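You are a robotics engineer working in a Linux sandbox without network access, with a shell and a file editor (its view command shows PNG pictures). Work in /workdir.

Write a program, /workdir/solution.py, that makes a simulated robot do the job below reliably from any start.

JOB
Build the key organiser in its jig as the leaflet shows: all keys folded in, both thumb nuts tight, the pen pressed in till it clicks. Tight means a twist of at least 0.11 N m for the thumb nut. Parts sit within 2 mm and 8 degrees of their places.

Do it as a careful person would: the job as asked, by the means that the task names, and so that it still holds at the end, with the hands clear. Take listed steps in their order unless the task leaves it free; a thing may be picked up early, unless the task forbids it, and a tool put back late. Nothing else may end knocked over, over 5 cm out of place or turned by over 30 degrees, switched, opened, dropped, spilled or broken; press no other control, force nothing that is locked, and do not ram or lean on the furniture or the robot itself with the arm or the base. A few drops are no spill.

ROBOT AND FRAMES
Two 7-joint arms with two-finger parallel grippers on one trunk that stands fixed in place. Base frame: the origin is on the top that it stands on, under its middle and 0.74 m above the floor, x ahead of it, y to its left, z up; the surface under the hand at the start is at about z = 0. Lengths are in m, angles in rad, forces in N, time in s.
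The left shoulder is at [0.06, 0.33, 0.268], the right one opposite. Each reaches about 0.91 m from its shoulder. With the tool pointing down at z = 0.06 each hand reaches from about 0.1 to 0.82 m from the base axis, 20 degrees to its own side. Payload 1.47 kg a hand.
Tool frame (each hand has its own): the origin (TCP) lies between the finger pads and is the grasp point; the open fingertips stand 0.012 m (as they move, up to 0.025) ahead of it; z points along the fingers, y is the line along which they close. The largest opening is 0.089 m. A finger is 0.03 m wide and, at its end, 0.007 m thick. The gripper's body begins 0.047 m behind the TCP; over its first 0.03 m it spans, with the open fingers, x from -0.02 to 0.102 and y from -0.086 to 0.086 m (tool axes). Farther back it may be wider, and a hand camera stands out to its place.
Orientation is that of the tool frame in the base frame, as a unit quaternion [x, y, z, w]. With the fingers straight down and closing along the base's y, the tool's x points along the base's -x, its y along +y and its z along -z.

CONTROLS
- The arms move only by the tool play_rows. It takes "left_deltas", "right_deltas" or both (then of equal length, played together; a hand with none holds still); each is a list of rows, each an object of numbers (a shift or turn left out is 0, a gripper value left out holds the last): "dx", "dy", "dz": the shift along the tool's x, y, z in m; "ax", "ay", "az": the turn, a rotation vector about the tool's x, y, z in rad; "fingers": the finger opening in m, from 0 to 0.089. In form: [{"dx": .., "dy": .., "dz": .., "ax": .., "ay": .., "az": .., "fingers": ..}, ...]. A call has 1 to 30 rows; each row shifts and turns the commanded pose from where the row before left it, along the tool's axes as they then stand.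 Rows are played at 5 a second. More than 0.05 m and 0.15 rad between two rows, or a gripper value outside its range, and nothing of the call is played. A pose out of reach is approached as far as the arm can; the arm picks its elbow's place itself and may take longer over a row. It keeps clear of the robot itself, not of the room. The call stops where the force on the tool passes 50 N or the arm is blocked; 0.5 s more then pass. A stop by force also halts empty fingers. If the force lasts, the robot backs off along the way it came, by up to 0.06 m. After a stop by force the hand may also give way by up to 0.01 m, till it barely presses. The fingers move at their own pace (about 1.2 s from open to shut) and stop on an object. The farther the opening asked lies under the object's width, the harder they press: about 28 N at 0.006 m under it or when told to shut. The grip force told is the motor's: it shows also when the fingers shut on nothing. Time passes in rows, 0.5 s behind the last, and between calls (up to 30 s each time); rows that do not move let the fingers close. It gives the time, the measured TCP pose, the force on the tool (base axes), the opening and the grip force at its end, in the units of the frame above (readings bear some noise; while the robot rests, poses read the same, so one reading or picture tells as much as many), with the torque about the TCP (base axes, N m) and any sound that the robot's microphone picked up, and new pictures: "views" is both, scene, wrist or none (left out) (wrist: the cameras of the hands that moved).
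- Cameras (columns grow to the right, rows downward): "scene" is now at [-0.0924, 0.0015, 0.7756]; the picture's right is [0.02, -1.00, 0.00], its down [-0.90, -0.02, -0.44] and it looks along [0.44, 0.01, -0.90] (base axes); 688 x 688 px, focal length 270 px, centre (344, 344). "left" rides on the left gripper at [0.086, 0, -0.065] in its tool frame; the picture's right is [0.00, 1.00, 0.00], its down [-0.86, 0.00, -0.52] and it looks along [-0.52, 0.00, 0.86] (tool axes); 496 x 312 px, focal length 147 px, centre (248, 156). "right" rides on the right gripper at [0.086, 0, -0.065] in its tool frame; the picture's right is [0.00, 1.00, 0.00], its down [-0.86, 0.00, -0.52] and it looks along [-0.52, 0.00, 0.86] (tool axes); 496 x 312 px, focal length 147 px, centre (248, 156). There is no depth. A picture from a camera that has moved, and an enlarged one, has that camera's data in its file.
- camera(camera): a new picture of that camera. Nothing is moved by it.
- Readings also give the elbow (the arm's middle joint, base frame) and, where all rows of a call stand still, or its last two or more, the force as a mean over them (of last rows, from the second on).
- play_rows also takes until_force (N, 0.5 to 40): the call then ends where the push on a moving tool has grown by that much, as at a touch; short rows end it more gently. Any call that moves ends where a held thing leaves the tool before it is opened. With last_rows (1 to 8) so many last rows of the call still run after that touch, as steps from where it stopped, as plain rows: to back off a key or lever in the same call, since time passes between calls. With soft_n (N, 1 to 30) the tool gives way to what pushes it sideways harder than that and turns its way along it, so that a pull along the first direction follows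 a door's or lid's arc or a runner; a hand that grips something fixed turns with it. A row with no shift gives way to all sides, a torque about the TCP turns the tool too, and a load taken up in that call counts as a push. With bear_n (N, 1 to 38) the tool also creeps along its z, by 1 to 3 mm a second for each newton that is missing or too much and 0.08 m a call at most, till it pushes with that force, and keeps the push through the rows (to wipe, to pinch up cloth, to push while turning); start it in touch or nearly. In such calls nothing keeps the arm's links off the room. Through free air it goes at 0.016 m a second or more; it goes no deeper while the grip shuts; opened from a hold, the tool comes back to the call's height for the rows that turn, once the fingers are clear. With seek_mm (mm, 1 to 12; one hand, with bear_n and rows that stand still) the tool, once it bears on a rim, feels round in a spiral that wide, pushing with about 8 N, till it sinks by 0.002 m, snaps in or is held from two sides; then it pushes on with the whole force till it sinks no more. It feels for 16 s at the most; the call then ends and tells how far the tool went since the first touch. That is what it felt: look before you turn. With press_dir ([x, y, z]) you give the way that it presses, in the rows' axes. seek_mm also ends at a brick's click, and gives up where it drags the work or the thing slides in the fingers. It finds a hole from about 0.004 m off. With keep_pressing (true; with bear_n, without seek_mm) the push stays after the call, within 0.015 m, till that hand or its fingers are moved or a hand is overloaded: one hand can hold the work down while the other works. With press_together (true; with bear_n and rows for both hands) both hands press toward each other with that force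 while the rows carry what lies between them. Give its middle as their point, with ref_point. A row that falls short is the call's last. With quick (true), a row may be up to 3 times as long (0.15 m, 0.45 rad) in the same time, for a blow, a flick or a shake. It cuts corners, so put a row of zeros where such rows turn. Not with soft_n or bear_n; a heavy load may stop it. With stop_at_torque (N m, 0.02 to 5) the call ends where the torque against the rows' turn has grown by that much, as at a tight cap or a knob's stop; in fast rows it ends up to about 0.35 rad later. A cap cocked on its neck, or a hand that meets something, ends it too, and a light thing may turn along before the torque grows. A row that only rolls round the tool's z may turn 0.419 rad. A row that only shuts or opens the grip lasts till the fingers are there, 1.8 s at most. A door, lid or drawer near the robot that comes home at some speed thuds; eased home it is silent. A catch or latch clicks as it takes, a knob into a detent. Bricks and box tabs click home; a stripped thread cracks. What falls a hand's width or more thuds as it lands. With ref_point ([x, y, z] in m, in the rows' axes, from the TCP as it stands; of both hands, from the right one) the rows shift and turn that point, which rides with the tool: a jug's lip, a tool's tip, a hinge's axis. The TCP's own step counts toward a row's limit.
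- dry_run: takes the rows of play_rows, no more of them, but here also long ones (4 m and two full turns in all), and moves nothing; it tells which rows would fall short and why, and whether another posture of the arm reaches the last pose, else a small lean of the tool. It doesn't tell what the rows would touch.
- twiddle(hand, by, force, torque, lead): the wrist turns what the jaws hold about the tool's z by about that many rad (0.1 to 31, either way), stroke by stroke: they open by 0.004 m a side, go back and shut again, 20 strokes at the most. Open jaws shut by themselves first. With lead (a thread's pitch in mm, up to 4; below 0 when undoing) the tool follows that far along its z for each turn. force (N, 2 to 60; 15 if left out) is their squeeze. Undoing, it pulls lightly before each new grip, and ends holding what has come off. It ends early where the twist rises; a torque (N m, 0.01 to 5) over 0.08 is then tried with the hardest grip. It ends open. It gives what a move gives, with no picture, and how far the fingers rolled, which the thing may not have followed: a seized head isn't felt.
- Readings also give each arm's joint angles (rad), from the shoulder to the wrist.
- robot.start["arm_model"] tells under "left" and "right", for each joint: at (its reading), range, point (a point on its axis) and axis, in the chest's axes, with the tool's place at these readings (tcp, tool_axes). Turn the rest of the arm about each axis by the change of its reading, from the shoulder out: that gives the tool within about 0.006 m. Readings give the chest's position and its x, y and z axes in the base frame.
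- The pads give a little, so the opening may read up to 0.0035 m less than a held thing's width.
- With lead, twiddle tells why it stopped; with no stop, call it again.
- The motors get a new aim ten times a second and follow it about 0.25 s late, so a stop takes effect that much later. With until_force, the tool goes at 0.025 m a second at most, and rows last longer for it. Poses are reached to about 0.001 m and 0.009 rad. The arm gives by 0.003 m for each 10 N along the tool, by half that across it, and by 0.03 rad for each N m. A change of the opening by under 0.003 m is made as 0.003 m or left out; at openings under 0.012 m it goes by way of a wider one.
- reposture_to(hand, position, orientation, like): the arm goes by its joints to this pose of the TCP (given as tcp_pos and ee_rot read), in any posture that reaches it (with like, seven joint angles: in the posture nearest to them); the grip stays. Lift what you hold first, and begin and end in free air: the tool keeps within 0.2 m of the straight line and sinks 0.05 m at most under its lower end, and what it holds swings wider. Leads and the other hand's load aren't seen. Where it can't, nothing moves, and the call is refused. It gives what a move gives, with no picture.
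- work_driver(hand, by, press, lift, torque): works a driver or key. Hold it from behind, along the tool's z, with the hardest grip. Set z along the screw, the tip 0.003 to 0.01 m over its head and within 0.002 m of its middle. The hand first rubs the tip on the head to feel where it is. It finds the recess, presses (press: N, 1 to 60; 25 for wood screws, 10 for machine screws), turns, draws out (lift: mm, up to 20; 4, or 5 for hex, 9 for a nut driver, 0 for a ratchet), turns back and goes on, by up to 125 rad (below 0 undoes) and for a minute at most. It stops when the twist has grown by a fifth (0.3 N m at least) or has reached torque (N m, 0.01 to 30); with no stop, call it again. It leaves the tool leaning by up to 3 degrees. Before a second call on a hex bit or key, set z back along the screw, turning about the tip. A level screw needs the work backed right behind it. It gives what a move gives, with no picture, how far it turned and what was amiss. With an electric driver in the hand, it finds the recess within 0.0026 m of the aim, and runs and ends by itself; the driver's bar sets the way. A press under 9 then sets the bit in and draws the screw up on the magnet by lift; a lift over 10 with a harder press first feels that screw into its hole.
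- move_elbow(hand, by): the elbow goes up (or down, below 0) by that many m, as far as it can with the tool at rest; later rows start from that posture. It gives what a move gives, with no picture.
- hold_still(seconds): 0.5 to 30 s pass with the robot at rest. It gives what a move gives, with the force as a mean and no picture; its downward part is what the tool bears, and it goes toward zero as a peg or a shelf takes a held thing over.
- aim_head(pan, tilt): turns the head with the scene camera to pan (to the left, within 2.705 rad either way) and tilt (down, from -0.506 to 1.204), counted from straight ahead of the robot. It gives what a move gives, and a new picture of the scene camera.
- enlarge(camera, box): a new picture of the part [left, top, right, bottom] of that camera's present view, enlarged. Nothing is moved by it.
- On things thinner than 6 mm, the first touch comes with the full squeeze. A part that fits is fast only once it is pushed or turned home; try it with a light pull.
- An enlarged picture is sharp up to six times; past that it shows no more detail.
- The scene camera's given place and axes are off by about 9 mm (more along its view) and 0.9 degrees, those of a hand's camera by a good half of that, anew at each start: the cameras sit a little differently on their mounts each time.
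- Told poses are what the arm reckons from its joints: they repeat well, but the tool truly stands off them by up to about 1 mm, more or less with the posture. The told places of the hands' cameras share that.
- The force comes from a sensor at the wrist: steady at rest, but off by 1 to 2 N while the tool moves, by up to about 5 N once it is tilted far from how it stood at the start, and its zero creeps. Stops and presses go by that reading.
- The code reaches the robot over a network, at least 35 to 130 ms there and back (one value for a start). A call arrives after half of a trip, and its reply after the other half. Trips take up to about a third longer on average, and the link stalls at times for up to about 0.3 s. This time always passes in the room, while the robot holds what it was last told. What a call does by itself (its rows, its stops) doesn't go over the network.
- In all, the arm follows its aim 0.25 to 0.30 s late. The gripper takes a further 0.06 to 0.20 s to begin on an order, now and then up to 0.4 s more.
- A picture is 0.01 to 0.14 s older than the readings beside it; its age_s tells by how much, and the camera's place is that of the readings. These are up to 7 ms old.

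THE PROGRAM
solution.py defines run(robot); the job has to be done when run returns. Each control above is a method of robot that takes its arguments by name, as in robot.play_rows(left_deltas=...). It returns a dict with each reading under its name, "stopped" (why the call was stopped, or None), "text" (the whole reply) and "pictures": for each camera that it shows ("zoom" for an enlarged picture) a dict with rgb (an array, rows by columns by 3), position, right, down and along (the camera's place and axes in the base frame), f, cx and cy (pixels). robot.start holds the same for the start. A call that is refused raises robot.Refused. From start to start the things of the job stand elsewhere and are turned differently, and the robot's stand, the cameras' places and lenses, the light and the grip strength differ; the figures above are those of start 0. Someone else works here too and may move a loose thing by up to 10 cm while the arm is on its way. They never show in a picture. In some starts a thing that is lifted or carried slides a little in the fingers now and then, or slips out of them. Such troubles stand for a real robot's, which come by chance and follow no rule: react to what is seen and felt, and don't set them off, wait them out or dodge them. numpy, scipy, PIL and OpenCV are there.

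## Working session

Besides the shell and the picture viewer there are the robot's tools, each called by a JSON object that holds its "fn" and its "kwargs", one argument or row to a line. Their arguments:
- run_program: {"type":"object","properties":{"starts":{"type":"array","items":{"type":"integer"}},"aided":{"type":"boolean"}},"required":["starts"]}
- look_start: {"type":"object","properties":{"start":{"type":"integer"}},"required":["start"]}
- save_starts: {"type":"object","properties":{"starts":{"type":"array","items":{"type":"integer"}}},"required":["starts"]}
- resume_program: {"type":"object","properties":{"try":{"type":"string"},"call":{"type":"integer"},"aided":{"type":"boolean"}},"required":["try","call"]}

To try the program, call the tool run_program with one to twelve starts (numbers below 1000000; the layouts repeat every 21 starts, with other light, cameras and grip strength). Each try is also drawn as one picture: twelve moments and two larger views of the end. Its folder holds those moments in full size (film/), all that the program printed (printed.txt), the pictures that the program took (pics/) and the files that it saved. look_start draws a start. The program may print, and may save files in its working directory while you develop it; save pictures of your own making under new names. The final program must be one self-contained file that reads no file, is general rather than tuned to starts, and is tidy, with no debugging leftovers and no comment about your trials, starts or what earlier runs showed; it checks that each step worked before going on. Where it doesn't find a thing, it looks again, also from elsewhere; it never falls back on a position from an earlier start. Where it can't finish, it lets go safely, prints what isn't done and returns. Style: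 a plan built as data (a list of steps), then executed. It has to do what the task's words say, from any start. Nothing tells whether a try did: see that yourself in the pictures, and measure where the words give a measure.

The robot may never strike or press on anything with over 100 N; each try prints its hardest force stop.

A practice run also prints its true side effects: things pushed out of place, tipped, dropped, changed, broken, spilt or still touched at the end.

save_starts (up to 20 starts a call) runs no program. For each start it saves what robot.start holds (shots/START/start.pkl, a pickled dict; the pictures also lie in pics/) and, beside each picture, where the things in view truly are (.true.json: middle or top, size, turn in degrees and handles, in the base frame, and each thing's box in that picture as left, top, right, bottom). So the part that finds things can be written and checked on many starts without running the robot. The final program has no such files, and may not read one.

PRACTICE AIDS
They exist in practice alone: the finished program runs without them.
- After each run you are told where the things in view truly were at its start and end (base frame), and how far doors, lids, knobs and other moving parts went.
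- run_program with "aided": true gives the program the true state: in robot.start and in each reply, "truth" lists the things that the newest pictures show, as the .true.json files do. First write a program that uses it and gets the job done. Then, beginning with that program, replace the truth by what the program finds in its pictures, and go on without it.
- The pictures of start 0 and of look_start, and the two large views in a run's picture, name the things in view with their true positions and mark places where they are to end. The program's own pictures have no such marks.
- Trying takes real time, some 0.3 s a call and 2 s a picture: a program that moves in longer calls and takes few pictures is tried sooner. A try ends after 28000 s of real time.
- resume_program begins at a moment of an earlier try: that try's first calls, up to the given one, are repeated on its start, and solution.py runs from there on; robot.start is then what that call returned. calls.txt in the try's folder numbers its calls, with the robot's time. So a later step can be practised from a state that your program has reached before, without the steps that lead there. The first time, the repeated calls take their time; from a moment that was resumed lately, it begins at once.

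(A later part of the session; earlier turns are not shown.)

```bash
cd /workdir; cat src/j_job.py
```

```text
# ---------------------------------------------------------------- the work

TIGHT, FIRM = 0.16, 0.22
PRESSES = 24, 30, 36
FOLDED = 4 * DEG
ATTEMPTS = 14


class Builder:
    """Fetches the parts and puts them in their places."""

    def __init__(self, robot, plan):
        self.arms = []
        self.arms += [Arm(robot, name, self.arms) for name in ("left", "right")]
        self.mover = Mover(self.arms)
        self.scene = Scene(self.arms, self.mover, [step.kind for step in plan if step.seat is not None])

    def do(self, step):
        """Does a step, trying again where something goes amiss, and tells if it is done."""
        self.mover.failures = []
        for _ in range(ATTEMPTS):
            try:
                step.method(self, step)
                return True
            except Dropped as dropped:
                print(dropped)
                self.scene.lose(dropped.thing)
            except Trouble as trouble:
                print(trouble)
                self.mover.shun_newest()
                for arm in self.arms:
                    if arm.held:
                        arm.held.misses += 1
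        return False

    def seats(self, step):
        """The equal poses of a step's part in its place."""
        return [self.scene.base @ step.seat @ spin for spin in step.kind.turns]

    # ---- getting a part into a hand

    def fetch(self, step):
        """Gets the step's part into a hand in a hold that lets it go to its place: that arm."""
        for _ in range(6):
            arm = next((arm for arm in self.arms if arm.held), None) or self.pick(self.scene.find(step.kind), step)
            if arm.held.use == LAY or arm.held.misses > 1:
                self.lay_down(arm)
            elif arm.held.use == PASS:
                self.hand_over(arm)
            else:
                return arm
        raise Trouble(f"the {step.kind.name} could not be brought into a good hold")

    def pick(self, thing, step):
        """Looks at a thing from near and takes it: the arm that holds it."""
        arm = chosen = None
        thorough = False
        for looks in range(6):
            options = options_for(thing, self.scene.solids(thing), thorough)
            option = chosen and self.at_hand(arm, chosen, options, fussy=looks < 2)
            if option:
                self.take(arm, thing, option)
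                return arm
            try:
                arm, chosen = self.go_over(options[:400 if thorough else 70], step)
            except Trouble as trouble:
                if thorough:
                    self.scene.doubt(thing)
                    raise Trouble(f"the {thing.kind.name} cannot be taken: {trouble}") from None
                thorough, chosen = True, None
                continue
            if abs(arm.gap - chosen.hold.opening) > 3 * MM:
                arm.grip(chosen.hold.opening)
            self.scene.confirm(arm, thing)
        raise Trouble(f"the {thing.kind.name} looks different each time")

    def at_hand(self, arm, chosen, options, fussy):
        """The best option that the hand, brought here for the chosen one, can take from where it is, if it is good enough."""
        leeway, dearer = ((20 * MM, 16 * DEG), 1) if fussy else ((30 * MM, 25 * DEG), 4)
        for option in options:
            if fussy and (chosen.use not in (option.use, LAY) or min(option.cost, chosen.cost) > options[0].cost + 3):
                continue
            if (option.cost < chosen.cost + dearer and np.less(apart(option.tool, chosen.tool), leeway).all()
                    and self.mover.can_reach(arm, option.tool)):
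                return option
        return None

    def go_over(self, options, step):
        """Brings a hand above the best of the options that it can carry through: the arm and the option."""
        if not options:
            raise Trouble("there is no room for the fingers")
        costs = np.array([[option.cost for option in options]] * 2)
        direct = [index for index, option in enumerate(options) if option.use == FIT]
        seats = self.seats(step)[::1 + len(step.kind.turns) // 5]
        for arm, row in zip(self.arms, costs):
            if direct:
                ends = np.array([[seat @ options[index].hold.tool] for index in direct for seat in seats])
                row[direct] += self.mover.postures(arm, ends)[1].reshape(len(direct), -1).min(1)
        stranded = [options[index]._replace(use=LAY) for index in direct]
        costs = np.c_[costs, np.array([[option.cost + 5 for option in stranded]] * 2)]
        options = options + stranded
        chains = [[hoisted(option.tool @ slid(z=-40 * MM)), option.tool @ slid(z=-14 * MM), option.tool] for option in options]
        arm, index = self.mover.go_to_best(chains, costs)
        return arm, options[index]

    def take(self, arm, thing, option):
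        """Closes the hand on a thing and lifts it."""
        arm.reach(hoisted(option.tool @ slid(z=-40 * MM)), gap=option.hold.opening)
        try:
            if arm.move(option.tool @ slid(z=-12 * MM), stride=5 * MM, until_force=6):
                arm.move(shifted(arm.aim, 15 * MM * Z))
                raise Trouble(f"the hand met something above the {thing.kind.name}")
            self.close_on(arm, thing, option)
        except Trouble:
            self.scene.lose(thing)
            raise
        self.scene.loose.remove(thing)
        arm.held = thing
        if not self.scene.is_threaded(thing):
            arm.move(shifted(arm.aim, 12 * MM * Z), stride=6 * MM)
            self.mover.rise(arm)

    def close_on(self, arm, thing, option):
        """Feels the last of the way to a hold and shuts the fingers; where that fails, draws back."""
        hold, back = option.hold, option.tool @ slid(z=-25 * MM)
        if arm.feel(option.tool @ slid(z=option.on_floor * 3 * MM), 3) and (inverse(arm.tool) @ option.tool)[2, 3] > 3 * MM:
            arm.move(back)
            raise Trouble(f"the fingers met something on their way to the {thing.kind.name}")
        if option.on_floor and bite(hold) < 2.5 * MM:
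            arm.bear(4, gap=0)
        else:
            arm.grip(0)
        if not (0.4 * hold.width if hold.use == LAY else hold.width - 4.5 * MM) < arm.gap < hold.width + 2.5 * MM:
            arm.grip(hold.opening)
            arm.move(back)
            raise Trouble(f"the fingers did not close on the {thing.kind.name} as they should")
        thing.grip, thing.hold, thing.use, thing.misses = inverse(arm.tool) @ thing.frame, hold, option.use, 0
        thing.grip[1, 3] -= (thing.grip @ hold.tool)[1, 3]

    def sight_held(self, arm, view):
        """Renews the grip of the thing in the hand from a picture."""
        thing = arm.held
        merit, grip = gripped(thing.shape, thing.grip, thing.hold.face.mean(0), view.seen_from(view.tool))
        if merit < 0.3:
            raise Trouble(f"the {thing.kind.name} does not sit in the fingers as it should")
        thing.grip, thing.frame = grip, view.tool @ grip

    def lay_down(self, arm):
        """Sets the thing in the hand down on a free spot of the table, as upright as may be."""
        thing, width = arm.held, arm.held.hold.width
        frame, _ = laid(thing.shape, inverse(thing.grip), width)
        reach = np.linalg.norm(thing.shape.points - thing.shape.middle, axis=1).max()
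        spots = np.array([(x, y, 10 * MM) for x in np.arange(0.2, 0.42, 0.02) for y in np.arange(-0.5, 0.5, 0.02)])
        solids = self.scene.solids() + [(each.shape, each.frame) for each in self.mover.standing]
        room = np.min([shape.distance(apply(inverse(where), spots)) for shape, where in solids], axis=0) - reach
        prices = 6 * shortfall(room, 55 * MM) + 3 * np.linalg.norm(spots - (0.33, arm.chain.shoulder[1] / 4, 0), axis=1)
        chains, costs = [], []
        for index in np.argsort(prices)[:12:2]:
            for yaw in np.arange(12) * 30 * DEG:
                place = level(spots[index] * (1, 1, 0), yaw) @ shifted(frame, -apply(frame, thing.shape.middle) * (1, 1, 0))
                tool = place @ inverse(thing.grip)
                chains.append([hoisted(tool, thing), shifted(tool, 8 * MM * Z), tool])
                room = clearances(hand(width, width + SPARE), [shifted(tool, 3 * MM * Z)], solids)[0]
                costs.append(prices[index] + 50 * shortfall(room, 2 * MM))
        _, index = self.mover.go_to_best(chains, costs, [arm])
        arm.move(chains[index][1])
        arm.feel(shifted(chains[index][2], -4 * MM * Z), 2.5)
        arm.let_go(width + SPARE)
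        arm.move(arm.aim @ slid(z=-20 * MM))
        self.mover.rise(arm)
        if tilt_of(thing.frame) < 40 * DEG:
            thing.frame = righted(thing.frame)
        thing.frame = thing.kind.tidy(shifted(thing.frame, -Z * apply(thing.frame, thing.shape.points)[:, 2].min()))
        self.scene.loose.append(thing)

    def hand_over(self, giver):
        """Passes the thing in the air to the other hand, which takes it as it must be held."""
        thing, taker = giver.held, giver.other
        first = thing.hold._replace(tool=inverse(thing.grip))
        meetings = [(frame, hold) for hold in second_holds(thing.kind, first)[:6]
                    for frame in meeting_poses(first.tool, hold.tool, -np.sign(giver.chain.shoulder[1]))]
        if not meetings:
            thing.use = LAY
            return
        takes = np.array([[frame @ hold.tool @ slid(z=-back * MM) for back in (90, 0)] for frame, hold in meetings])
        postures, costs = self.mover.postures(taker, takes)
        costs += [hold_cost(hold) + max(tool[2, 2], 0) for (_, hold), tool in zip(meetings, takes[:, 1])]
        _, index = self.mover.go_to_best([[frame @ first.tool] for frame, _ in meetings], costs, [giver])
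        hold = meetings[index][1]
        self.mover.travel(taker, takes[index, 0], postures[index], beside=True)
        taker.grip(hold.opening)
        views, others = [], giver.screens(giver.tool, giver.gap)
        for aside, back in ((25 * MM, 75 * MM), (0, 35 * MM)):
            taker.reach(thing.frame @ hold.tool @ slid(0, aside, -back))
            views.append(taker.snap(box_round(thing.shape, thing.frame, 6 * MM), 5))
        merit, frame = tracked(thing.shape, thing.frame, views, NEARLY * 0.6, others)
        frame = aligned(thing.kind, frame if merit > 0.3 else thing.frame, views, others)
        taken = Thing(thing.kind, refine(thing.shape, frame, views, (1.5, 0.8, 0.6), others, thing.frame, KNOWN))
        taker.reach(taken.frame @ hold.tool @ slid(z=-14 * MM))
        self.close_on(taker, taken, Option(0, FIT, hold, taken.frame @ hold.tool, False))
        giver.let_go(first.width + SPARE)
        taker.held = taken
        giver.move(giver.aim @ slid(z=-80 * MM))
        taker.move(taker.aim @ slid(z=-40 * MM))

    # ---- putting a part in its place

    def present(self, arm, step):
        """Holds the part beside and above its place and sees both in one picture: the tool's pose for that place."""
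        thing, scene = arm.held, self.scene
        for _ in range(3):
            chains, costs = [], []
            for seat in self.seats(step):
                goal = seat @ inverse(thing.grip)
                above = hoisted(shifted(goal, (step.entry + 16) * MM * Z), thing)
                hidden, tool = min((self.hindrance(arm, above @ slid(x * MM, y * MM)) + math.hypot(x, y) / 150, (x, y))
                                   for x in (0, -20, -40) for y in (0, 25, -25, 36, -36))
                chains.append([hoisted(above @ slid(*np.array(tool) * MM), thing), shifted(goal, step.entry * MM * Z), goal])
                costs.append(hidden)
            self.mover.go_to_best(chains, costs, [arm])
            view = arm.snap(np.vstack([box_round(JIG, scene.jig.frame, 2 * MM), box_round(thing.shape, thing.frame, 4 * MM)]), 4)
            self.sight_held(arm, view)
            if scene.sight_jig(view):
                return self.goal_for(arm, step)
            print("the jig is not where it was")
            scene.find_jig()
        raise Trouble("the jig cannot be made out from near")

    def hindrance(self, arm, tool):
        """The share of the posts' tops that the camera would not see from this pose."""
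        points = apply(self.scene.base, POSTS.skin[POSTS.skin[:, 2] > 22 * MM][::3])
        return 3 * (1 - arm.sight(tool).shows(points, [(arm.held.shape, tool @ arm.held.grip)], 15).mean())

    def goal_for(self, arm, step):
        thing = arm.held
        seat = min(self.seats(step), key=lambda each: apart(each, thing.frame)[1])
        if thing.kind.round:
            seat = pose(seat[:3, 3], righted(thing.frame)[:3, :3])
        return seat @ inverse(thing.grip)

    def lower(self, arm, step, force):
        """Lowers the part into its place till it touches: how far above its seat it then is, in mm."""
        goal = self.present(arm, step)
        arm.reach(shifted(goal, (step.entry + 13) * MM * Z))
        arm.feel(shifted(goal, -2.5 * MM * Z), force)
        return self.height(arm, step)

    def height(self, arm, step):
        return (arm.held.frame[2, 3] - self.seats(step)[0][2, 3]) / MM

    def release(self, arm):
        """Opens the hand and draws it back."""
        thing = arm.let_go(arm.held.hold.width + 10 * MM)
        self.draw_back(arm)
        return thing

    def draw_back(self, arm):
        arm.move(arm.tool @ slid(z=-12 * MM), hoisted(arm.tool @ slid(z=-45 * MM)))

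    def snap_jig(self, arm):
        return arm.snap(box_round(JIG, self.scene.jig.frame, 2 * MM), 4)

    def inspect(self, arm, step, thing):
        """Books a part as built if a picture, or else two from different sides, show it in its place."""
        scene, views = self.scene, []
        scene.book(thing, min(self.seats(step), key=lambda each: apart(each, thing.frame)[1]))
        for _ in range(2):
            arm = self.look_down_at(thing.centre, yaw_of(arm.tool)) if views else arm
            views.append(self.snap_jig(arm))
            scene.sight_jig(views[-1])
            if scene.is_seated(thing, views[-1]):
                return
        seen = recognise(thing.kind, thing.frame, views, ROUGHLY, scene.screens(thing))
        if seen.merit < CONFIRMED or not any(lies_at(seen, seat) for seat in self.seats(step)):
            scene.unbook(thing, seen)
            raise Trouble(f"the {thing.kind.name} does not lie as it should")

    def look_down_at(self, place, unlike=0.0):
        yaws = np.arange(12) * 30 * DEG
        goals = [[down_at(np.r_[place[:2], 0.11], yaw)] for yaw in yaws]
        return self.mover.go_to_best(goals, 2 - 2 * np.cos(yaws - unlike))[0]

    def drop_in(self, step):
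        """For the post scale, which goes into the pocket as far as the fingers let it and sinks the rest."""
        arm = self.fetch(step)
        if self.lower(arm, step, 3) > step.entry - 0.55 and arm.held.misses:
            arm.bear(6, seek_mm=2)
        if self.height(arm, step) > step.entry - 0.55:
            arm.move(shifted(arm.aim, 10 * MM * Z))
            raise Trouble("the post scale caught on the pocket's rim")
        self.inspect(arm, step, self.release(arm))

    def slide_on(self, step):
        """For parts that go down over the posts; one that lands on a post's top feels round for it.

        The hand eases off before it opens, so that the fingers drag nothing along."""
        arm = self.fetch(step)
        thing, firm = arm.held, bite(arm.held.hold) > 2.5 * MM
        early = self.lower(arm, step, 5 if firm else 2.5) - step.entry
        if early > -4 and firm:
            arm.bear(6, seek_mm=3)
        if self.height(arm, step) > step.entry - 4:
            thing.grip = inverse(arm.tool) @ shifted(thing.frame, -np.clip(early + 0.4, -2.5, 2.5) * MM * Z)
            arm.move(shifted(arm.aim, 10 * MM * Z))
            raise Trouble(f"the {step.kind.name} missed the post")
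        arm.move(shifted(arm.tool, 1.5 * MM * Z))
        self.inspect(arm, step, self.release(arm))

    def fold_in(self, step):
        """Looks at the keys that lie on top; one that stands out is swung in, and the look is then repeated."""
        scene = self.scene
        view = self.snap_jig(self.look_down_at(scene.jig.centre))
        if not scene.sight_jig(view):
            scene.find_jig()
            raise Trouble("the jig was not where it had been")
        for key in (thing for thing in scene.built if thing.kind is step.kind):
            angle = scene.swing_of(key, view)
            if abs(angle) > FOLDED:
                self.swing_in(key, angle)
                raise Trouble(f"a {key.kind.name} stood out by {abs(angle) / DEG:.0f} degrees")

    def swing_in(self, key, angle):
        """Sets the open fingers astride the blade of a key that stands out at this angle, and pushes it round its post."""
        angles = np.linspace(angle, -math.copysign(PLAY_ASTRIDE, angle), 5)
        arcs = np.array([[spun(Z, each) @ tool for each in angles] for tool in ASTRIDE_BLADE])
        arm, index = self.mover.go_to_best([[hoisted(arc[0]), arc[0], arc[-1]] for arc in key.frame @ arcs])
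        self.scene.sight_jig(self.snap_jig(arm))
        arc = key.frame @ arcs[index]
        arm.reach(shifted(arc[0], 8 * MM * Z), gap=GAP_ASTRIDE)
        arm.feel(shifted(arc[0], -2 * MM * Z), 2)
        arm.bear(2)
        arm.move(*(shifted(tool, Z * (arm.aim[2, 3] - tool[2, 3])) for tool in arc), until_force=15)
        self.draw_back(arm)

    def screw_on(self, step):
        """Sets a nut on its post, turns it down till it is tight, and makes sure of that with a firmer twist."""
        arm = self.fetch(step)
        if not self.scene.is_threaded(arm.held):
            if self.lower(arm, step, 3) > step.entry - 1:
                arm.bear(6, seek_mm=2)
            else:
                arm.bear(4)
        place = self.goal_for(arm, step)[:3, 3] + 1.5 * MM * Z
        nut, arm.held = arm.held, None
        for _ in range(6):
            tight = arm.twiddle(31, TIGHT) and (arm.twiddle(1, FIRM) or arm.twiddle(1, TIGHT))
            if tight or arm.gap < nut.hold.width + 4 * MM:
                break
            arm.move(pose(place, righted(arm.aim @ FINGERS_DOWN)[:3, :3]) @ FINGERS_DOWN)
        self.draw_back(arm)
        if not tight:
            raise Dropped(nut)
        self.inspect(arm, step, nut)

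    def press_in(self, step):
        """Presses the pen into its slot till it clicks: by its tab, and failing that with shut fingers."""
        arm = self.fetch(step)
        arm.clicked = False
        if self.lower(arm, step, 3) > step.entry + 4:
            arm.move(shifted(arm.aim, 10 * MM * Z))
            raise Trouble("the pen came down on a nut")
        arm.bear(PRESSES[0], seek_mm=3)
        pen = self.release(arm)
        if not arm.clicked:
            self.inspect(arm, step, pen)
            if not self.push_home(pen):
                self.scene.unbook(pen, Thing(A_PEN, pen.frame, SURE))
                raise Trouble("the pen did not click")

    def push_home(self, pen):
        """Presses on the tab of the pen in its slot, ever harder, and tells if it clicked."""
        tools = [pen.frame @ spin @ slid(z=TAB_TOP * MM + fingertip(0)) @ FINGERS_DOWN for spin in pen.kind.turns]
        arm, index = self.mover.go_to_best([[hoisted(tool), tool] for tool in tools])
        arm.clicked = False
        arm.grip(0)
        arm.reach(shifted(tools[index], 8 * MM * Z))
        arm.feel(shifted(tools[index], -2 * MM * Z), 2)
        for force in PRESSES:
            if not arm.clicked:
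                arm.bear(force)
        self.draw_back(arm)
        return arm.clicked

    def finish(self):
        """Sets down what is still held and takes both hands clear."""
        for arm in self.arms:
            try:
                if arm.held:
                    self.lay_down(arm)
                arm.move(shifted(arm.aim, Z * max(0.15 - arm.aim[2, 3], 0.001)))
            except (Trouble, Dropped) as trouble:
                print(trouble)


# ---------------------------------------------------------------- the plan

Step = namedtuple("Step", "words kind seat entry method")


def seat_at(post, height):
    """A pose on the post scale, in mm: on one of its posts with x pointing inward, or (post 0) in its middle."""
    return level(np.array([post * POST_AT, 0, height]) * MM, math.pi * (post > 0))


def over_posts(words, kind, height, posts=(0,)):
    return [Step(words, kind, seat_at(post, height), POST_TOP - height, Builder.slide_on) for post in posts]


PLAN = [
    Step("lay the post scale in the jig's pocket", A_POST_SCALE, seat_at(0, 0), 4.6, Builder.drop_in),
    *over_posts("put a brass key on its post", A_BRASS_KEY, 6.8, (1, -1)),
    Step("have both brass keys folded in", A_BRASS_KEY, None, None, Builder.fold_in),
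    *over_posts("put the liner on the posts", A_LINER, 9.0),
    *over_posts("put a steel key on its post", A_STEEL_KEY, 11.0, (1, -1)),
    *over_posts("put a spacer ring on its post", A_RING, 13.2, (1, -1)),
    Step("have both steel keys folded in", A_STEEL_KEY, None, None, Builder.fold_in),
    *over_posts("put the pen scale on the posts, slot up", A_PEN_SCALE, 16.2),
    *[Step("screw a thumb nut on tight", A_NUT, seat_at(post, 30.2), 7.8, Builder.screw_on) for post in (1, -1)],
    Step("press the pen in till it clicks", A_PEN, seat_at(0, 22.7), 4.5, Builder.press_in),
]


def run(robot):
    builder, left = Builder(robot, PLAN), list(PLAN)
    try:
        builder.scene.survey()
        while left and builder.do(left[0]):
            print("done:", left.pop(0).words)
    except Trouble as trouble:
        print(trouble)
    builder.finish()
    for step in left:
        print("NOT DONE:", step.words)
```

```bash
cd /workdir; cat src/a_geom.py src/b_parts.py
```

```text
"""Builds the key organiser in its jig.

The hands' cameras find the jig and the parts by fitting models of them to the pictures. The steps of PLAN, at the end
of this file, are then done in order: each part is looked at from near, taken, seen in the fingers together with the
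jig, lowered by feel, and checked in its place. Keys are looked at once more before they are covered. A step that
goes amiss is tried again with what is then seen."""

import itertools
import math
from collections import Counter, namedtuple
from functools import cached_property, lru_cache

import cv2
import numpy as np
from scipy.optimize import least_squares
from scipy.spatial import ConvexHull
from scipy.spatial.transform import Rotation

MM = 0.001
DEG = math.pi / 180
X, Y, Z = np.eye(3)


# ---------------------------------------------------------------- poses

def turn(axis, angle):
    return Rotation.from_rotvec(np.asarray(axis, float) * angle).as_matrix()


def rotvec(matrix):
    return Rotation.from_matrix(matrix).as_rotvec()


def unit(vector):
    vector = np.asarray(vector, float)
    return vector / np.maximum(np.linalg.norm(vector, axis=-1, keepdims=True), 1e-12)


def pose(position=(0, 0, 0), rotation=None):
    """A 4 x 4 rigid transform."""
    result = np.eye(4)
    result[:3, 3] = position
    if rotation is not None:
        result[:3, :3] = rotation
    return result


def inverse(frame):
    return pose(-frame[:3, :3].T @ frame[:3, 3], frame[:3, :3].T)


def apply(frame, points):
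    return np.asarray(points, float) @ frame[:3, :3].T + frame[:3, 3]


def shifted(frame, by):
    """The frame moved along the base's axes."""
    return pose(frame[:3, 3] + by, frame[:3, :3])


def slid(x=0.0, y=0.0, z=0.0):
    return pose((x, y, z))


def spun(axis, angle):
    return pose(rotation=turn(axis, angle))


def yaw_of(frame):
    return math.atan2(frame[1, 0], frame[0, 0])


def tilt_of(frame):
    return math.acos(np.clip(frame[2, 2], -1, 1))


def apart(a, b):
    """Distance and angle between two frames."""
    return np.linalg.norm(a[:3, 3] - b[:3, 3]), np.linalg.norm(rotvec(a[:3, :3].T @ b[:3, :3]))


def about(point, frame):
    """The turn of the frame, made about that point."""
    return pose(point) @ frame @ pose(-np.asarray(point))


def righted(frame):
    """The frame turned upright by the shortest way."""
    return pose(frame[:3, 3], turn(unit(np.cross(frame[:3, 2], Z)), tilt_of(frame)) @ frame[:3, :3])


def level(position, yaw=0.0):
    return pose(position, turn(Z, yaw))


def on_table(frame):
    """The frame stood level on the table."""
    return level(frame[:3, 3] * (1, 1, 0), yaw_of(frame))


FINGERS_DOWN = spun(Y, math.pi)


# ---------------------------------------------------------------- shapes (given in mm)

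def circle(radius, x=0.0, sides=24):
    angles = np.arange(sides) * 2 * math.pi / sides
    return np.c_[x + radius * np.cos(angles), radius * np.sin(angles)]


def oblong(length, width, radius=0.0, x=0.0, y=0.0, steps=4):
    """A rectangle, its corners rounded by radius."""
    corners = []
    for quarter, (sx, sy) in enumerate(((1, 1), (-1, 1), (-1, -1), (1, -1))):
        for angle in np.linspace(0, math.pi / 2, steps + 1 if radius else 1) + quarter * math.pi / 2:
            corners.append((x + sx * (length / 2 - radius) + radius * math.cos(angle),
                            y + sy * (width / 2 - radius) + radius * math.sin(angle)))
    corners = np.array(corners)
    return corners[np.linalg.norm(corners - np.roll(corners, 1, 0), axis=1) > 1e-6]


def hull_planes(points):
    return np.unique(ConvexHull(points).equations.round(7), axis=0)


class Shape:
    """Convex solids for sight lines and clearances, and points on the edges that a picture shows."""

    def __init__(self, spacing=2.0):
        self.spacing = spacing * MM
        self.solids, self.corners, self.wells = [], [], []
        self.edges = np.zeros((0, 16))

    def solid(self, points):
        points = np.asarray(points, float) * MM
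        self.solids.append(hull_planes(points))
        self.corners.append(points)
        return self

    def block(self, outline, low, high):
        """An upright solid whose edges are not looked for."""
        return self.solid([(x, y, z) for x, y in outline for z in (low, high)])

    def prism(self, outline, low, high, paint=1):
        return self.loft([np.c_[outline, np.full(len(outline), z)] for z in (low, high)], paint)

    def loft(self, rings, paint=1):
        """A solid through rings of points that run anticlockwise about the way from the first to the last."""
        self.solid(np.vstack(rings))
        self._trace(np.array(rings) * MM, paint, -1)
        return self

    def well(self, outline, low, high, through=True):
        """A hole or a pocket in the solid that was added last."""
        rings = np.array([np.c_[outline, np.full(len(outline), z)] for z in (low, high)]) * MM
        self.wells.append((hull_planes(rings.reshape(-1, 3)), low * MM, high * MM, through))
        self._trace(rings, 0, len(self.wells) - 1)
        return self

    def _trace(self, rings, paint, well):
        along = np.roll(rings, -1, 1) - rings
        walls = unit(np.cross(along[:-1], rings[1:] - rings[:-1])) * (-1 if well >= 0 else 1)
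        cap = np.tile(unit(np.cross(rings[0], along[0]).sum(0)), (1, rings.shape[1], 1))
        faces = np.concatenate([-cap, walls, cap])
        for k, ring in enumerate(rings):
            lengths = np.linalg.norm(along[k], axis=1)
            marks = np.r_[0, np.cumsum(lengths)]
            count = max(int(marks[-1] / self.spacing), 16 if marks[-1] > 10 * MM else 4)
            for at in (np.arange(count) + 0.37) * marks[-1] / count:
                i = np.searchsorted(marks, at) - 1
                self._edge(ring[i] + along[k, i] * (at - marks[i]) / lengths[i], along[k, i],
                           faces[k, i], faces[k + 1, i], paint, well)
        for k in range(len(rings) - 1 if well < 0 else 0):
            for i, rise in enumerate(rings[k + 1] - rings[k]):
                count = int(np.linalg.norm(rise) / self.spacing)
                for share in (np.arange(count) + 0.5) / max(count, 1):
                    self._edge(rings[k, i] + rise * share, rise, walls[k, i - 1], walls[k, i], paint, well)

    def _edge(self, point, tangent, face_a, face_b, paint, well):
        sharp = face_a @ face_b < 0.5
        row = np.r_[point, unit(tangent), face_a, face_b, sharp, paint, len(self.solids) - 1, well]
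        self.edges = np.vstack([self.edges, row])

    def join(self, other, frame):
        """Adds another shape that stands at frame, which may be turned only about z."""
        back = inverse(frame)
        edges = other.edges.copy()
        edges[:, :12] = (edges[:, :12].reshape(-1, 4, 3) @ frame[:3, :3].T).reshape(-1, 12)
        edges[:, :3] += frame[:3, 3]
        edges[:, 14] += len(self.solids)
        edges[:, 15] += (edges[:, 15] >= 0) * len(self.wells)
        self.edges = np.vstack([self.edges, edges])
        self.solids += [planes @ back for planes in other.solids]
        self.corners += [apply(frame, points) for points in other.corners]
        self.wells += [(planes @ back, low + frame[2, 3], high + frame[2, 3], through)
                       for planes, low, high, through in other.wells]
        return self

    def only(self, wanted):
        """Keeps just the edge points for which wanted, given their places in mm, is true."""
        self.edges = self.edges[wanted(*self.edges[:, :3].T / MM)]
        return self

    @property
    def points(self):
        return np.vstack(self.corners)

    @property
    def middle(self):
        return (self.points.min(0) + self.points.max(0)) / 2

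    @cached_property
    def skin(self):
        """Points along the edges of the solids, some millimetres apart."""
        points = []
        for corners in self.corners:
            hull = ConvexHull(corners)
            for face, (simplex, neighbours) in enumerate(zip(hull.simplices, hull.neighbors)):
                for k, neighbour in enumerate(neighbours):
                    if face < neighbour and hull.equations[face, :3] @ hull.equations[neighbour, :3] < 0.8:
                        a, b = corners[np.delete(simplex, k)]
                        points.append(np.linspace(a, b, int(np.linalg.norm(b - a) / (4 * MM)) + 2))
        points = np.vstack(points)
        return points[np.unique((points / (1.5 * MM)).round(), axis=0, return_index=True)[1]]

    def distance(self, points):
        """A lower bound of the points' distances from the shape; below zero inside it."""
        return np.min([(points @ planes[:, :3].T + planes[:, 3]).max(-1) for planes in self.solids], axis=0)

    def hides(self, points, eye, owners=None):
        """Which of the points lie behind the shape as seen from eye, all in the shape's own frame."""
        hidden = np.zeros(len(points), bool)
        for index, planes in enumerate(self.solids):
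            start = points @ planes[:, :3].T + planes[:, 3] + 0.1 * MM
            rate = planes[:, :3] @ eye + planes[:, 3] - start
            crossing = -start / np.where(np.abs(rate) < 1e-12, 1e-12, rate)
            behind = np.where(rate < 0, crossing, 0).max(1).clip(0) < np.where(rate >= 0, crossing, 1).min(1)
            hidden |= behind if owners is None else behind & (owners != index)
        return hidden

    def outline(self, eye):
        """Indices of the edge points that face eye, and which of them lie on the silhouette."""
        points, sight = self.edges[:, :3], eye - self.edges[:, :3]
        front_a = (self.edges[:, 6:9] * sight).sum(1) > 0
        front_b = (self.edges[:, 9:12] * sight).sum(1) > 0
        rim = front_a != front_b
        seen = rim | (front_a & (self.edges[:, 12] > 0))
        for index, (planes, low, high, through) in enumerate(self.wells):
            mine = np.flatnonzero(self.edges[:, 15] == index)
            mouth = high if eye[2] > high else low
            deep = np.abs(points[mine, 2] - mouth) > 1e-6
            leave = points[mine] + sight[mine] * ((mouth - points[mine, 2]) / sight[mine, 2])[:, None]
            clear = (leave @ planes[:, :3].T + planes[:, 3]).max(1) < 1e-6
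            seen[mine] = (~deep | clear) & (eye[2] > high or (through and eye[2] < low))
            if through and (leave[deep] @ planes[:, :3].T + planes[:, 3]).max(1).min() < 1e-6:
                reach = points[mine] + sight[mine] * ((low + high - mouth - points[mine, 2]) / sight[mine, 2])[:, None]
                rim[mine] &= (reach @ planes[:, :3].T + planes[:, 3]).max(1) < 1e-6
            else:
                rim[mine] = False
        seen = np.flatnonzero(seen)
        if len(self.solids) > 1:
            seen = seen[~self.hides(points[seen], eye, self.edges[seen, 14])]
        return seen, rim[seen]


# ---------------------------------------------------------------- the kit and the gripper

POST_AT, POST_TOP, TAB_TOP = 47, 32, 10
PLATE = oblong(120, 26, 13, steps=5)
SLOT_OUTLINE = oblong(67.4, 7.7)
KEY_OUTLINE = [(10.8, 4), (9.9, 7.3), (7.3, 9.9), (3.7, 11), (-3.7, 11), (-7.3, 9.9), (-9.9, 7.3), (-11, 3.7),
               (-11, -3.7), (-9.9, -7.3), (-7.3, -9.9), (-3.7, -11), (3.7, -11), (7.3, -9.9), (9.9, -7.3),
               (10.8, -4), (41.1, -4), (43.9, -1.3), (37, 3.7), (34, 1.1), (31, 3.3), (28, 0.8), (24.9, 3.6),
               (22, 1.5), (19.2, 4)]


def holed_plate(thickness):
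    shape = Shape().prism(PLATE, 0, thickness)
    for x in (POST_AT, -POST_AT):
        shape.well(circle(3.1, x), 0, thickness)
    return shape


def posts():
    shape, profile = Shape(1.0), ((2.5, 6), (2.5, POST_TOP - 1), (1.6, POST_TOP))
    for x in (POST_AT, -POST_AT):
        shape.loft([np.c_[circle(radius, x, 16), np.full(16, z)] for radius, z in profile], paint=2)
    return shape


def barrel():
    """The pen without its tab, along x with its tip ahead."""
    profile = ((2.3, -32.5), (3, -31.8), (3, 22.3), (0.4, 32.4))
    return Shape(1.2).loft([np.c_[np.full(16, x), circle(radius, sides=16)] for radius, x in profile])


def parts_board(stands):
    """A board with its felt, whose rim is looked for, and the little stands that carry the parts."""
    shape = Shape(8.0).prism(oblong(157.4, 197.6), 7.9, 8).only(lambda x, y, z: z > 7.95)
    shape.block(oblong(170, 210), 0, 7.7)
    for length, width, x, y, top in stands:
        shape.block(oblong(length, width, x=x, y=y), 8, top)
    return shape


def finger():
    """The finger on the tool's +y side, from the end of its pad's face."""
    shape = Shape(1.5)
    for width, inner, outer, end, radius, length in ((29, 0, 2, -1.2, 2.3, 40), (32, 2, 6.9, 0, 3.6, 42),
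                                                     (15.9, 6.9, 13.9, -6.4, 7.9, 52)):
        x, z = oblong(width, length, radius, y=end - length / 2, steps=3).T
        shape.loft([np.c_[x, np.full(len(x), y), z] for y in (outer, inner)])
    points, owners = shape.edges[:, :3], shape.edges[:, 14]
    buried = [((points @ planes[:, :3].T + planes[:, 3]).max(1) < 0.3 * MM) & (owners != index)
              for index, planes in enumerate(shape.solids)]
    shape.edges[:, 12] = 0
    return shape.only(lambda x, y, z: (z > -34) & ~np.any(buried, axis=0))


KEY_STANDS = [(36, 11, -28, y, 16) for y in (-30, -75)]
PLATE_STANDS = [(8, 21, x, y, 16) for y in (70, 20) for x in (25, -25)]
BRASS_BOARD = parts_board(KEY_STANDS + PLATE_STANDS + [(11, 11, 48, y, 16) for y in (-30, -75)])
STEEL_BOARD = parts_board(KEY_STANDS + PLATE_STANDS[:2] + [(77, 5, 0, y, 13) for y in (13.5, 26.5)]
                          + [(5, 18, x, 20, 13) for x in (36, -36)])
BOARD = parts_board([])
LEAFLET = Shape(10.0).loft([[(x, y, z) for y, z in ((-96, 0), (96, 0), (-48, 265), (-52, 265))] for x in (-210, 210)])
JIG = Shape(3.0).prism(oblong(159.4, 71.4, 5), 0, 18).well(oblong(121.2, 27.2), 13.4, 18, through=False)
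POSTS = posts()
POST_SCALE = Shape().prism(PLATE, 0, 6).join(POSTS, np.eye(4))
KEY = Shape(1.2).prism(KEY_OUTLINE, 0, 2.2).well(circle(3.1), 0, 2.2)
LINER = holed_plate(2)
UNDER_LINER = Shape().block(oblong(112, 18), -20, -2)
RING = Shape(1.2).prism(circle(8.85), 0, 3).well(circle(3.1), 0, 3)
PEN_SCALE = holed_plate(8).well(SLOT_OUTLINE, 3.5, 8, through=False)
SLOT = Shape().block(PLATE, 0, 8).well(SLOT_OUTLINE, 3.5, 8, through=False).only(lambda x, y, z: z > 7)
NUT = (Shape(1.2).prism(circle(7), -6, -2.1).only(lambda x, y, z: z < -2.2)
       .prism(circle(9.8), -2.1, 6).well(circle(2.6), -6, 6, through=False))
ON_NUT = np.array([(x, y, 6) for radius in (4.2, 5.6, 7, 8.4) for x, y in circle(radius, sides=20)]) * MM
BARREL = barrel()
PEN = barrel().join(Shape(0.8).prism(oblong(15.4, 6, 0.4, steps=2), 2.8, TAB_TOP), np.eye(4))
WITHIN_TAB = np.array(list(itertools.product(np.linspace(-8, 8, 33), (-1.5, 1.5), (3.3, 6.5, 9.2)))) * MM
FINGER = finger()
PALM = Shape().block(oblong(60, 90, x=8), -100, -47)
FOOT = Shape().block(circle(82), 0, 65).block(circle(56), 65, 320)
BULK = Shape().block(oblong(128, 80, x=42), -110, -47).block(oblong(90, 90, 30, steps=1), -300, -100)


def fingertip(gap):
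    """How far the fingertips stand ahead of the tool's origin at this opening."""
    return (math.sqrt(55 ** 2 - (gap / MM / 2 - 8.95) ** 2) - 30.24) * MM


def fingers(gap):
    side = slid(0, gap / 2, fingertip(gap))
    return Shape().join(FINGER, side).join(FINGER, spun(Z, math.pi) @ side)


def linkage(gap):
    """The bars that carry the fingers."""
    half, tip = gap / MM / 2, fingertip(gap) / MM
    shape = Shape()
    for side in (1, -1):
        section = [(half + 2, tip - 42), (half + 16, tip - 36), (min(half + 54, 87), -38), (45, -75), (10, -50)]
        shape.solid([(x, side * y, z) for y, z in section for x in (-18, 18)])
    return shape
```

```bash
cd /workdir; cat src/c_fit.py
```

```text
# ---------------------------------------------------------------- pictures and model fitting

class View:
    """A picture, the pose of its camera (x right, y down, z along) and what stands in front of it."""

    def __init__(self, rgb, camera, focal, centre, screens=()):
        self.rgb, self.camera, self.focal = rgb, camera, focal
        self.centre = np.asarray(centre, float) - 0.5
        self.screens = list(screens)
        self.size = np.array(rgb.shape[1::-1])

    def project(self, points):
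        local = (np.asarray(points) - self.camera[:3, 3]) @ self.camera[:3, :3]
        depth = np.maximum(local[..., 2:], 1e-3)
        return self.centre + self.focal * local[..., :2] / depth, depth[..., 0]

    def on_level(self, pixels, height):
        """Where the sight lines of the pixels meet a level plane."""
        flat = (np.asarray(pixels, float) - self.centre) / self.focal
        rays = np.concatenate([flat, np.ones_like(flat[..., :1])], -1) @ self.camera[:3, :3].T
        return self.camera[:3, 3] + rays * (height - self.camera[2, 3]) / np.minimum(rays[..., 2:], -1e-3)

    def shows(self, points, others=(), border=3):
        """Which points lie in the picture and behind nothing known."""
        pixels = self.project(points)[0]
        seen = ((pixels > border) & (pixels < self.size - 1 - border)).all(1)
        for shape, frame in self.screens + list(others):
            back = inverse(frame)
            seen[seen] = ~shape.hides(apply(back, points[seen]), apply(back, self.camera[:3, 3]))
        return seen

    def from_above(self, centre, radius, pitch):
        """The square round centre as a camera at the same place would see it looking straight down."""
        eye, size = self.camera[:3, 3], int(2 * radius / pitch)
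        plan = View(np.empty((size, size, 0)), pose(eye, turn(X, math.pi)), (eye[2] - centre[2]) / pitch,
                    size / 2 + (eye - centre)[:2] * (1, -1) / pitch, self.screens)
        pixels = self.project(plan.on_level(np.dstack(np.meshgrid(*[np.arange(size)] * 2)), centre[2]))[0]
        finer = pitch * self.focal / np.linalg.norm(centre - eye)
        plan.rgb = sample(cv2.GaussianBlur(self.tone, (0, 0), max(0.35 * finer, 0.3)), pixels)
        plan.open = sample(self.open, pixels, cv2.BORDER_CONSTANT)
        return plan

    def seen_from(self, frame):
        """The same picture with its places given in the frame's own axes."""
        back = inverse(frame)
        return View(self.rgb, back @ self.camera, self.focal, self.centre + 0.5,
                    [(shape, back @ each) for shape, each in self.screens])

    @cached_property
    def tone(self):
        return cv2.GaussianBlur(self.rgb.astype(np.float32), (0, 0), 0.6)

    @cached_property
    def open(self):
        """One where the picture is not covered by a screen, a half along the screens' outline, else zero."""
        mask = np.ones(self.size[::-1], np.float32)
        for shape, frame in self.screens:
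            for corners in shape.corners:
                pixels, depth = self.project(apply(frame, corners))
                if depth.min() > 20 * MM:
                    cv2.fillConvexPoly(mask, cv2.convexHull(pixels.round().astype(np.int32)), 0)
        return (cv2.erode(mask, np.ones((9, 9))) + cv2.dilate(mask, np.ones((9, 9)))) / 2

    @lru_cache(maxsize=20)
    def cues(self, paint, blur):
        """Two layers for the direction of any edge, as a doubled angle, and two for the way out of the paint."""
        if blur:
            return cv2.GaussianBlur(self.cues(paint, 0), (0, 0), blur) * np.float32(blur)
        root = np.sqrt(self.tone + 20)
        colour = 2 * root - root.mean(2, keepdims=True)
        (dx, px), (dy, py) = ([cv2.Sobel(layer, -1, *way, scale=1 / 8) for layer in (colour, paint(self.tone))]
                              for way in ((1, 0), (0, 1)))
        edge = np.dstack([(dx * dx - dy * dy).mean(2), 2 * (dx * dy).mean(2)])
        edge /= (dx * dx + dy * dy).mean(2, keepdims=True) + 0.4 ** 2
        outward = -np.dstack([px, py]) / (np.hypot(px, py)[..., None] + 0.12)
        return (np.dstack([edge, outward]) * (self.open[..., None] > 0.9)).astype(np.float32)


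def sample(image, pixels, border=cv2.BORDER_REPLICATE):
    grid = pixels.reshape(-1, pixels.shape[-2], 2).astype(np.float32)
    return cv2.remap(image, grid, None, cv2.INTER_LINEAR, borderMode=border).reshape(pixels.shape[:-1] + image.shape[2:])


Trace = namedtuple("Trace", "index rim points pixels normals slopes scale")


def trace(shape, frame, view, others=(), screened=True):
    """The shape's visible edge points in a view, their outward normals there, and how they follow the pose."""
    eye = view.camera[:3, 3]
    index, rim = shape.outline(apply(inverse(frame), eye))
    points = apply(frame, shape.edges[index, :3])
    if screened:
        keep = view.shows(points, others)
        keep[keep] = view.open[tuple(view.project(points[keep])[0].round().astype(int).T[::-1])] != 0.5
        index, rim, points = index[keep], rim[keep], points[keep]
    edges = shape.edges[index]
    pixels, depth = view.project(points)
    across = unit(np.cross(edges[:, 3:6] @ frame[:3, :3].T, points - eye))
    outward = (edges[:, 6:9] + edges[:, 9:12]) @ frame[:3, :3].T
    across *= np.where((across * outward).sum(1) < 0, -1, 1)[:, None]
    flat = across @ view.camera[:3, :2]
    scale = view.focal / depth / np.linalg.norm(flat, axis=1)
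    slopes = np.c_[across, np.cross(points - frame[:3, 3], across)] * scale[:, None]
    return Trace(index, rim, points, pixels, unit(flat), slopes, view.focal / depth)


def uncrowded(found, gap):
    """Leaves out the inner edges that run within gap pixels of the silhouette."""
    keep = np.ones(len(found.index), bool)
    if found.rim.any() and not found.rim.all():
        away = found.pixels[~found.rim, None] - found.pixels[found.rim]
        nearest = (away ** 2).sum(2).argmin(1)
        away = away[np.arange(len(nearest)), nearest]
        keep[~found.rim] = np.abs((away * found.normals[found.rim][nearest]).sum(1)) > gap
    return Trace(*(column[keep] for column in found))


def contrasts(view, found, reach):
    """Edge strength along each normal, every half pixel out to reach."""
    steps = np.arange(-2 * reach - 1, 2 * reach + 2) * 0.5
    line = found.pixels[:, None] + steps[:, None] * found.normals[:, None]
    side = found.normals[:, None, ::-1] * (1, -1)
    profile = sum(sample(view.tone, line + side * k) for k in (-1.2, 0, 1.2)) / 3
    change = profile[:, 2:] - profile[:, :-2]
    light = (profile[:, 2:] + profile[:, :-2]).mean(2) / 2
    grey = change.mean(2, keepdims=True)
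    strength = np.sqrt(grey[..., 0] ** 2 + 3 * ((change - grey) ** 2).mean(2))
    return steps[1:-1], strength * 12 / np.sqrt(light + 25)


def peaks(steps, strength, most=4):
    """The offsets and strengths of each row's strongest local maxima."""
    before, here, after = strength[:, :-2], strength[:, 1:-1], strength[:, 2:]
    height = np.where((here > before) & (here >= after), here, 0)
    offset = steps[1:-1] + 0.25 * ((after - before) / np.maximum(2 * here - before - after, 1e-6)).clip(-1, 1)
    best = np.argsort(-height, axis=1)[:, :most]
    return np.take_along_axis(offset, best, 1), np.take_along_axis(height, best, 1)


def nudged(frame, step):
    return pose(frame[:3, 3] + step[:3], turn(step[3:], 1.0) @ frame[:3, :3])


FREE = np.array([30 * MM] * 3 + [30 * DEG] * 3)
FLAT = np.array([30 * MM] * 2 + [0.5 * MM] + [0.15 * DEG] * 2 + [30 * DEG])


def refine(shape, frame, views, widths=(3.0, 1.5, 0.8, 0.6), others=(), prior=None, slack=FREE):
    """Pulls a pose onto the edges in the views; widths are the rounds' catch ranges in pixels."""
    prior = frame if prior is None else prior
    for width in widths:
        slopes, offsets, weights = [], [], []
        for view in views:
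            found = uncrowded(trace(shape, frame, view, others), 1.5 + 2.5 * width)
            if len(found.index) >= 4:
                offset, height = peaks(*contrasts(view, found, math.ceil(2.5 * width) + 1))
                slopes.append(found.slopes)
                offsets.append(offset)
                weights.append(height ** 2 / (height ** 2 + 8 ** 2) * np.sqrt(height / 20))
        if not slopes:
            break
        slopes, offsets, weights = np.vstack(slopes), np.vstack(offsets), np.vstack(weights)
        drift, step = offset_of(frame, prior), np.zeros(6)
        for _ in range(6):
            miss = offsets - (slopes @ step)[:, None]
            belief = weights * np.exp(-0.5 * (miss / width) ** 2)
            belief /= (belief.sum(1, keepdims=True) + 0.15) * (2 * width) ** 2
            step = np.linalg.solve(slopes.T @ (slopes * belief.sum(1)[:, None]) + np.diag(slack ** -2.0),
                                   slopes.T @ (belief * offsets).sum(1) - drift / slack ** 2)
        frame = nudged(frame, step)
    return frame


def support(shape, frame, views, others=()):
    """How well the views' edges bear a pose out, from 0 to 1."""
    marks = []
    for view in views:
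        found = uncrowded(trace(shape, frame, view, others), 2.5)
        if len(found.index) >= 4:
            offset, height = peaks(*contrasts(view, found, 3))
            marks.append((height ** 2 / (height ** 2 + 6 ** 2) * np.exp(-0.5 * (offset / 0.7) ** 2)).max(1))
    marks = np.concatenate(marks) if marks else np.zeros(0)
    return marks.sum() / (len(marks) + 5)


def tracked(shape, frame, views, doubt, others=(), slack=None):
    """The best fit from many starts within doubt of the frame, with its support less a price for the distance."""
    fits = []
    for step in np.random.default_rng(0).normal(size=(40, 6)) * doubt * np.linspace(0, 1.3, 40)[:, None]:
        start = nudged(frame, step)
        fit = refine(shape, start, views, (4, 2.5, 1.5, 0.8, 0.6), others, start, doubt if slack is None else slack)
        price = 0.008 * ((offset_of(fit, frame) / doubt) ** 2).sum()
        fits.append((support(shape, fit, views, others) - price, fit))
    return max(fits, key=lambda each: each[0])


SLIPPED = np.array([4 * MM, 0.6 * MM, 1.5 * MM, 1.5 * DEG, 5 * DEG, 3 * DEG])


def gripped(shape, grip, pinched, view):
    """The support and the pose of a shape that the fingers pinch at that point of it, from a view in the tool's axes.

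    One picture tells its bearing well and its distance poorly. Things slide along the fingers, not across them,
    so the distance is that at which the pinched point keeps its x, unless the picture speaks clearly against it."""
    widths, sight = (4, 2.5, 1.5, 0.8, 0.6), apply(grip, pinched) - view.camera[:3, 3]
    slack = np.array([5 * MM, 0.4 * MM, 0.5 * MM, 1.5 * DEG, 3 * DEG, 4 * DEG])
    seen = refine(shape, grip, [view], widths, slack=slack * (1, 1, 0.16, 1, 1, 1))
    if support(shape, seen, [view]) < 0.55:
        seen = max(seen, tracked(shape, grip, [view], SLIPPED, slack=slack)[1], key=lambda each: support(shape, each, [view]))
    drift = (apply(seen, pinched) - apply(grip, pinched))[0]
    kept = shifted(seen, (np.clip(drift, -0.4 * MM, 0.4 * MM) - drift) * sight / sight[0])
    kept = refine(shape, kept, [view], widths[2:], slack=slack * (0.02, 1, 1, 1, 1, 1))
    merits = [support(shape, each, [view]) for each in (kept, seen)]
    return max(merits), seen if merits[1] > merits[0] + 0.2 else kept


def offset_of(frame, origin):
    """The step that leads from origin to frame."""
    return np.r_[frame[:3, 3] - origin[:3, 3], rotvec(frame[:3, :3] @ origin[:3, :3].T)]


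def calibration(sightings):
    """The turn and shift of a camera on its tool under which its sightings agree.

    Each is a view, a shape, its pose as fitted there, and whether it rides on the tool or lies on the table.
    What lies on the table is one and the same thing."""
    weights = []
    for view, shape, frame, rides in sightings:
        slopes = trace(shape, frame, view, screened=not rides).slopes
        doubt = np.repeat((0.1 * MM, 0.4 * DEG) if rides else (0.25 * MM, 0.1 * DEG), 3)
        weights.append(np.linalg.inv(np.linalg.cholesky(9 * np.linalg.inv(slopes.T @ slopes) + np.diag(doubt ** 2))))
    lying = next((frame for _, _, frame, rides in sightings if not rides), np.eye(4))

    def misses(guess):
        change, place = nudged(np.eye(4), guess[:6]), level(lying[:3, 3] * (1, 1, 0) + guess[6:9], yaw_of(lying) + guess[9])
        terms = [weight @ offset_of(view.tool @ change @ inverse(view.tool) @ frame, view.tool if rides else place)
                 for weight, (view, _, frame, rides) in zip(weights, sightings)]
        return np.concatenate(terms + [guess[3:6] / DEG, [guess[8] / (0.7 * MM)], guess[6:]])

    return nudged(np.eye(4), least_squares(misses, np.zeros(10), x_scale=MM).x[:6])


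def cue_weights(normals, painted):
    """What each layer of the cues counts for on an edge with this outward normal."""
    x, y = normals[..., 0], normals[..., 1]
    return np.stack([x * x - y * y, 2 * x * y, x * painted, y * painted], -1)


def silhouette_marks(shape, positions, rotations, view, paint, blur):
    """How well the silhouette and the holes' mouths fit the view's blurred cues, for many poses at once."""
    edges = shape.edges[::1 + len(shape.edges) // 300].astype(np.float32)
    to_camera = (view.camera[:3, :3].T @ rotations).astype(np.float32)
    origin = ((positions - view.camera[:3, 3]) @ view.camera[:3, :3]).astype(np.float32)
    eyes = -(origin[:, None] @ to_camera)[:, 0]
    front_a, front_b = (eyes @ faces.T > (faces * edges[:, :3]).sum(1) for faces in (edges[:, 6:9], edges[:, 9:12]))
    mouths = np.where(np.abs(edges[:, 8]) > 0.9, front_a, front_b)
    which, index = np.nonzero(np.where(edges[:, 15] < 0, front_a != front_b, mouths))
    points, tangents, outward = ((to_camera @ vectors.T)[which, :, index]
                                 for vectors in (edges[:, :3], edges[:, 3:6], edges[:, 6:9] + edges[:, 9:12]))
    points += origin[which]
    across = np.cross(tangents, points)
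    normals = unit(across[:, :2]) * np.sign((across * outward).sum(1))[:, None]
    pixels = view.centre + view.focal * points[:, :2] / np.maximum(points[:, 2:], 1e-3)
    pixels = np.resize(pixels, (len(pixels) // 1000 + 1, 1000, 2))
    cues = sample(view.cues(paint, blur), pixels, cv2.BORDER_CONSTANT).reshape(-1, 4)[:len(index)]
    marks = (cues * cue_weights(normals, edges[index, 13] == 1)).sum(1)
    return np.bincount(which, marks, len(positions)) / (np.bincount(which, minlength=len(positions)) + 1)


def search(shape, paint, frames, views, spread, blurs=(2.5, 1.8, 1.2, 0.8, 0.6), crowd=240):
    """The best pose near the frames, by a crowd of trial poses that closes in; blurs are in mm.

    The spread is that of shifts along and turns about the base axes."""
    dice = np.random.default_rng(0)
    middle = shape.points.mean(0)
    places, rotations = np.array([apply(frame, middle) for frame in frames]), np.array(frames)[:, :3, :3]
    for step, blur in enumerate(np.repeat(blurs, 2)):
        parents = np.arange(crowd * (1 if step else 3)) % len(places)
        moves = dice.normal(size=(len(parents), 6)) * spread * 0.72 ** step * dice.uniform(0.2, 1, (len(parents), 1))
        moves[:len(places)] = 0
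        places = places[parents] + moves[:, :3]
        rotations = Rotation.from_rotvec(moves[:, 3:]).as_matrix() @ rotations[parents]
        marks = 0
        for view in views:
            pixels = blur * MM * view.focal / view.project(places[0])[1]
            marks = marks + silhouette_marks(shape, places - rotations @ middle, rotations, view, paint,
                                             1.5 ** round(math.log(max(pixels, 1), 1.5)))
        best = np.argsort(-marks)[:12]
        places, rotations = places[best], rotations[best]
    return pose(places[0] - rotations[0] @ middle, rotations[0])


def propose(kind, rotations, view, centre, radius, most):
    """Likely poses of a kind of thing that rests round centre, by sliding its silhouettes over the view from above."""
    middle = kind.shape.points.mean(0)
    reach = np.linalg.norm(kind.shape.points - middle, axis=1).max()
    places = [centre + Z * ((middle - kind.shape.points) @ rotation[2]).max() for rotation in rotations]
    plan = view.from_above(places[0], radius + reach, kind.pitch * MM)
    size, pad = plan.size[0], int(3 * reach / MM / kind.pitch)
    weights = cue_weights(np.tile(circle(1, sides=16), (2, 1)), np.arange(32) >= 16).astype(np.float32)
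    maps = np.pad(np.tensordot(weights, plan.cues(kind.paint, 1.2), (1, 2)), ((0, 0), (pad, pad), (pad, pad)))
    best, which = np.zeros((size, size), np.float32), np.zeros((size, size), int)
    for index, (rotation, place) in enumerate(zip(rotations, places)):
        found = trace(kind.shape, pose(place - rotation @ middle, rotation), plan, screened=False)
        rim = np.flatnonzero(found.rim)[::1 + found.rim.sum() // 90]
        offsets = (found.pixels[rim] - plan.project(place)[0]).round().astype(int).clip(-pad, pad) + pad
        layers = np.round(np.arctan2(*found.normals[rim].T[::-1]) * 8 / math.pi).astype(int) % 16
        marks = np.zeros_like(best)
        for (x, y), layer in zip(offsets, layers + 16 * (kind.shape.edges[found.index[rim], 13] == 1)):
            marks += maps[layer, y:y + size, x:x + size]
        marks /= len(rim)
        which[marks > best] = index
        best = np.maximum(best, marks)
    apart_by = 2 * int(0.4 * min(reach, 25 * MM) / MM / kind.pitch) + 1
    rows, columns = np.nonzero((best == cv2.dilate(best, np.ones((apart_by, apart_by)))) & (best > 0.1))
    proposals = []
    for k in np.argsort(-best[rows, columns])[:most]:
        index = which[rows[k], columns[k]]
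        rotation, place = rotations[index], plan.on_level((columns[k], rows[k]), places[index][2])
        proposals.append((best[rows[k], columns[k]], pose(place - rotation @ middle, rotation)))
    return proposals
```

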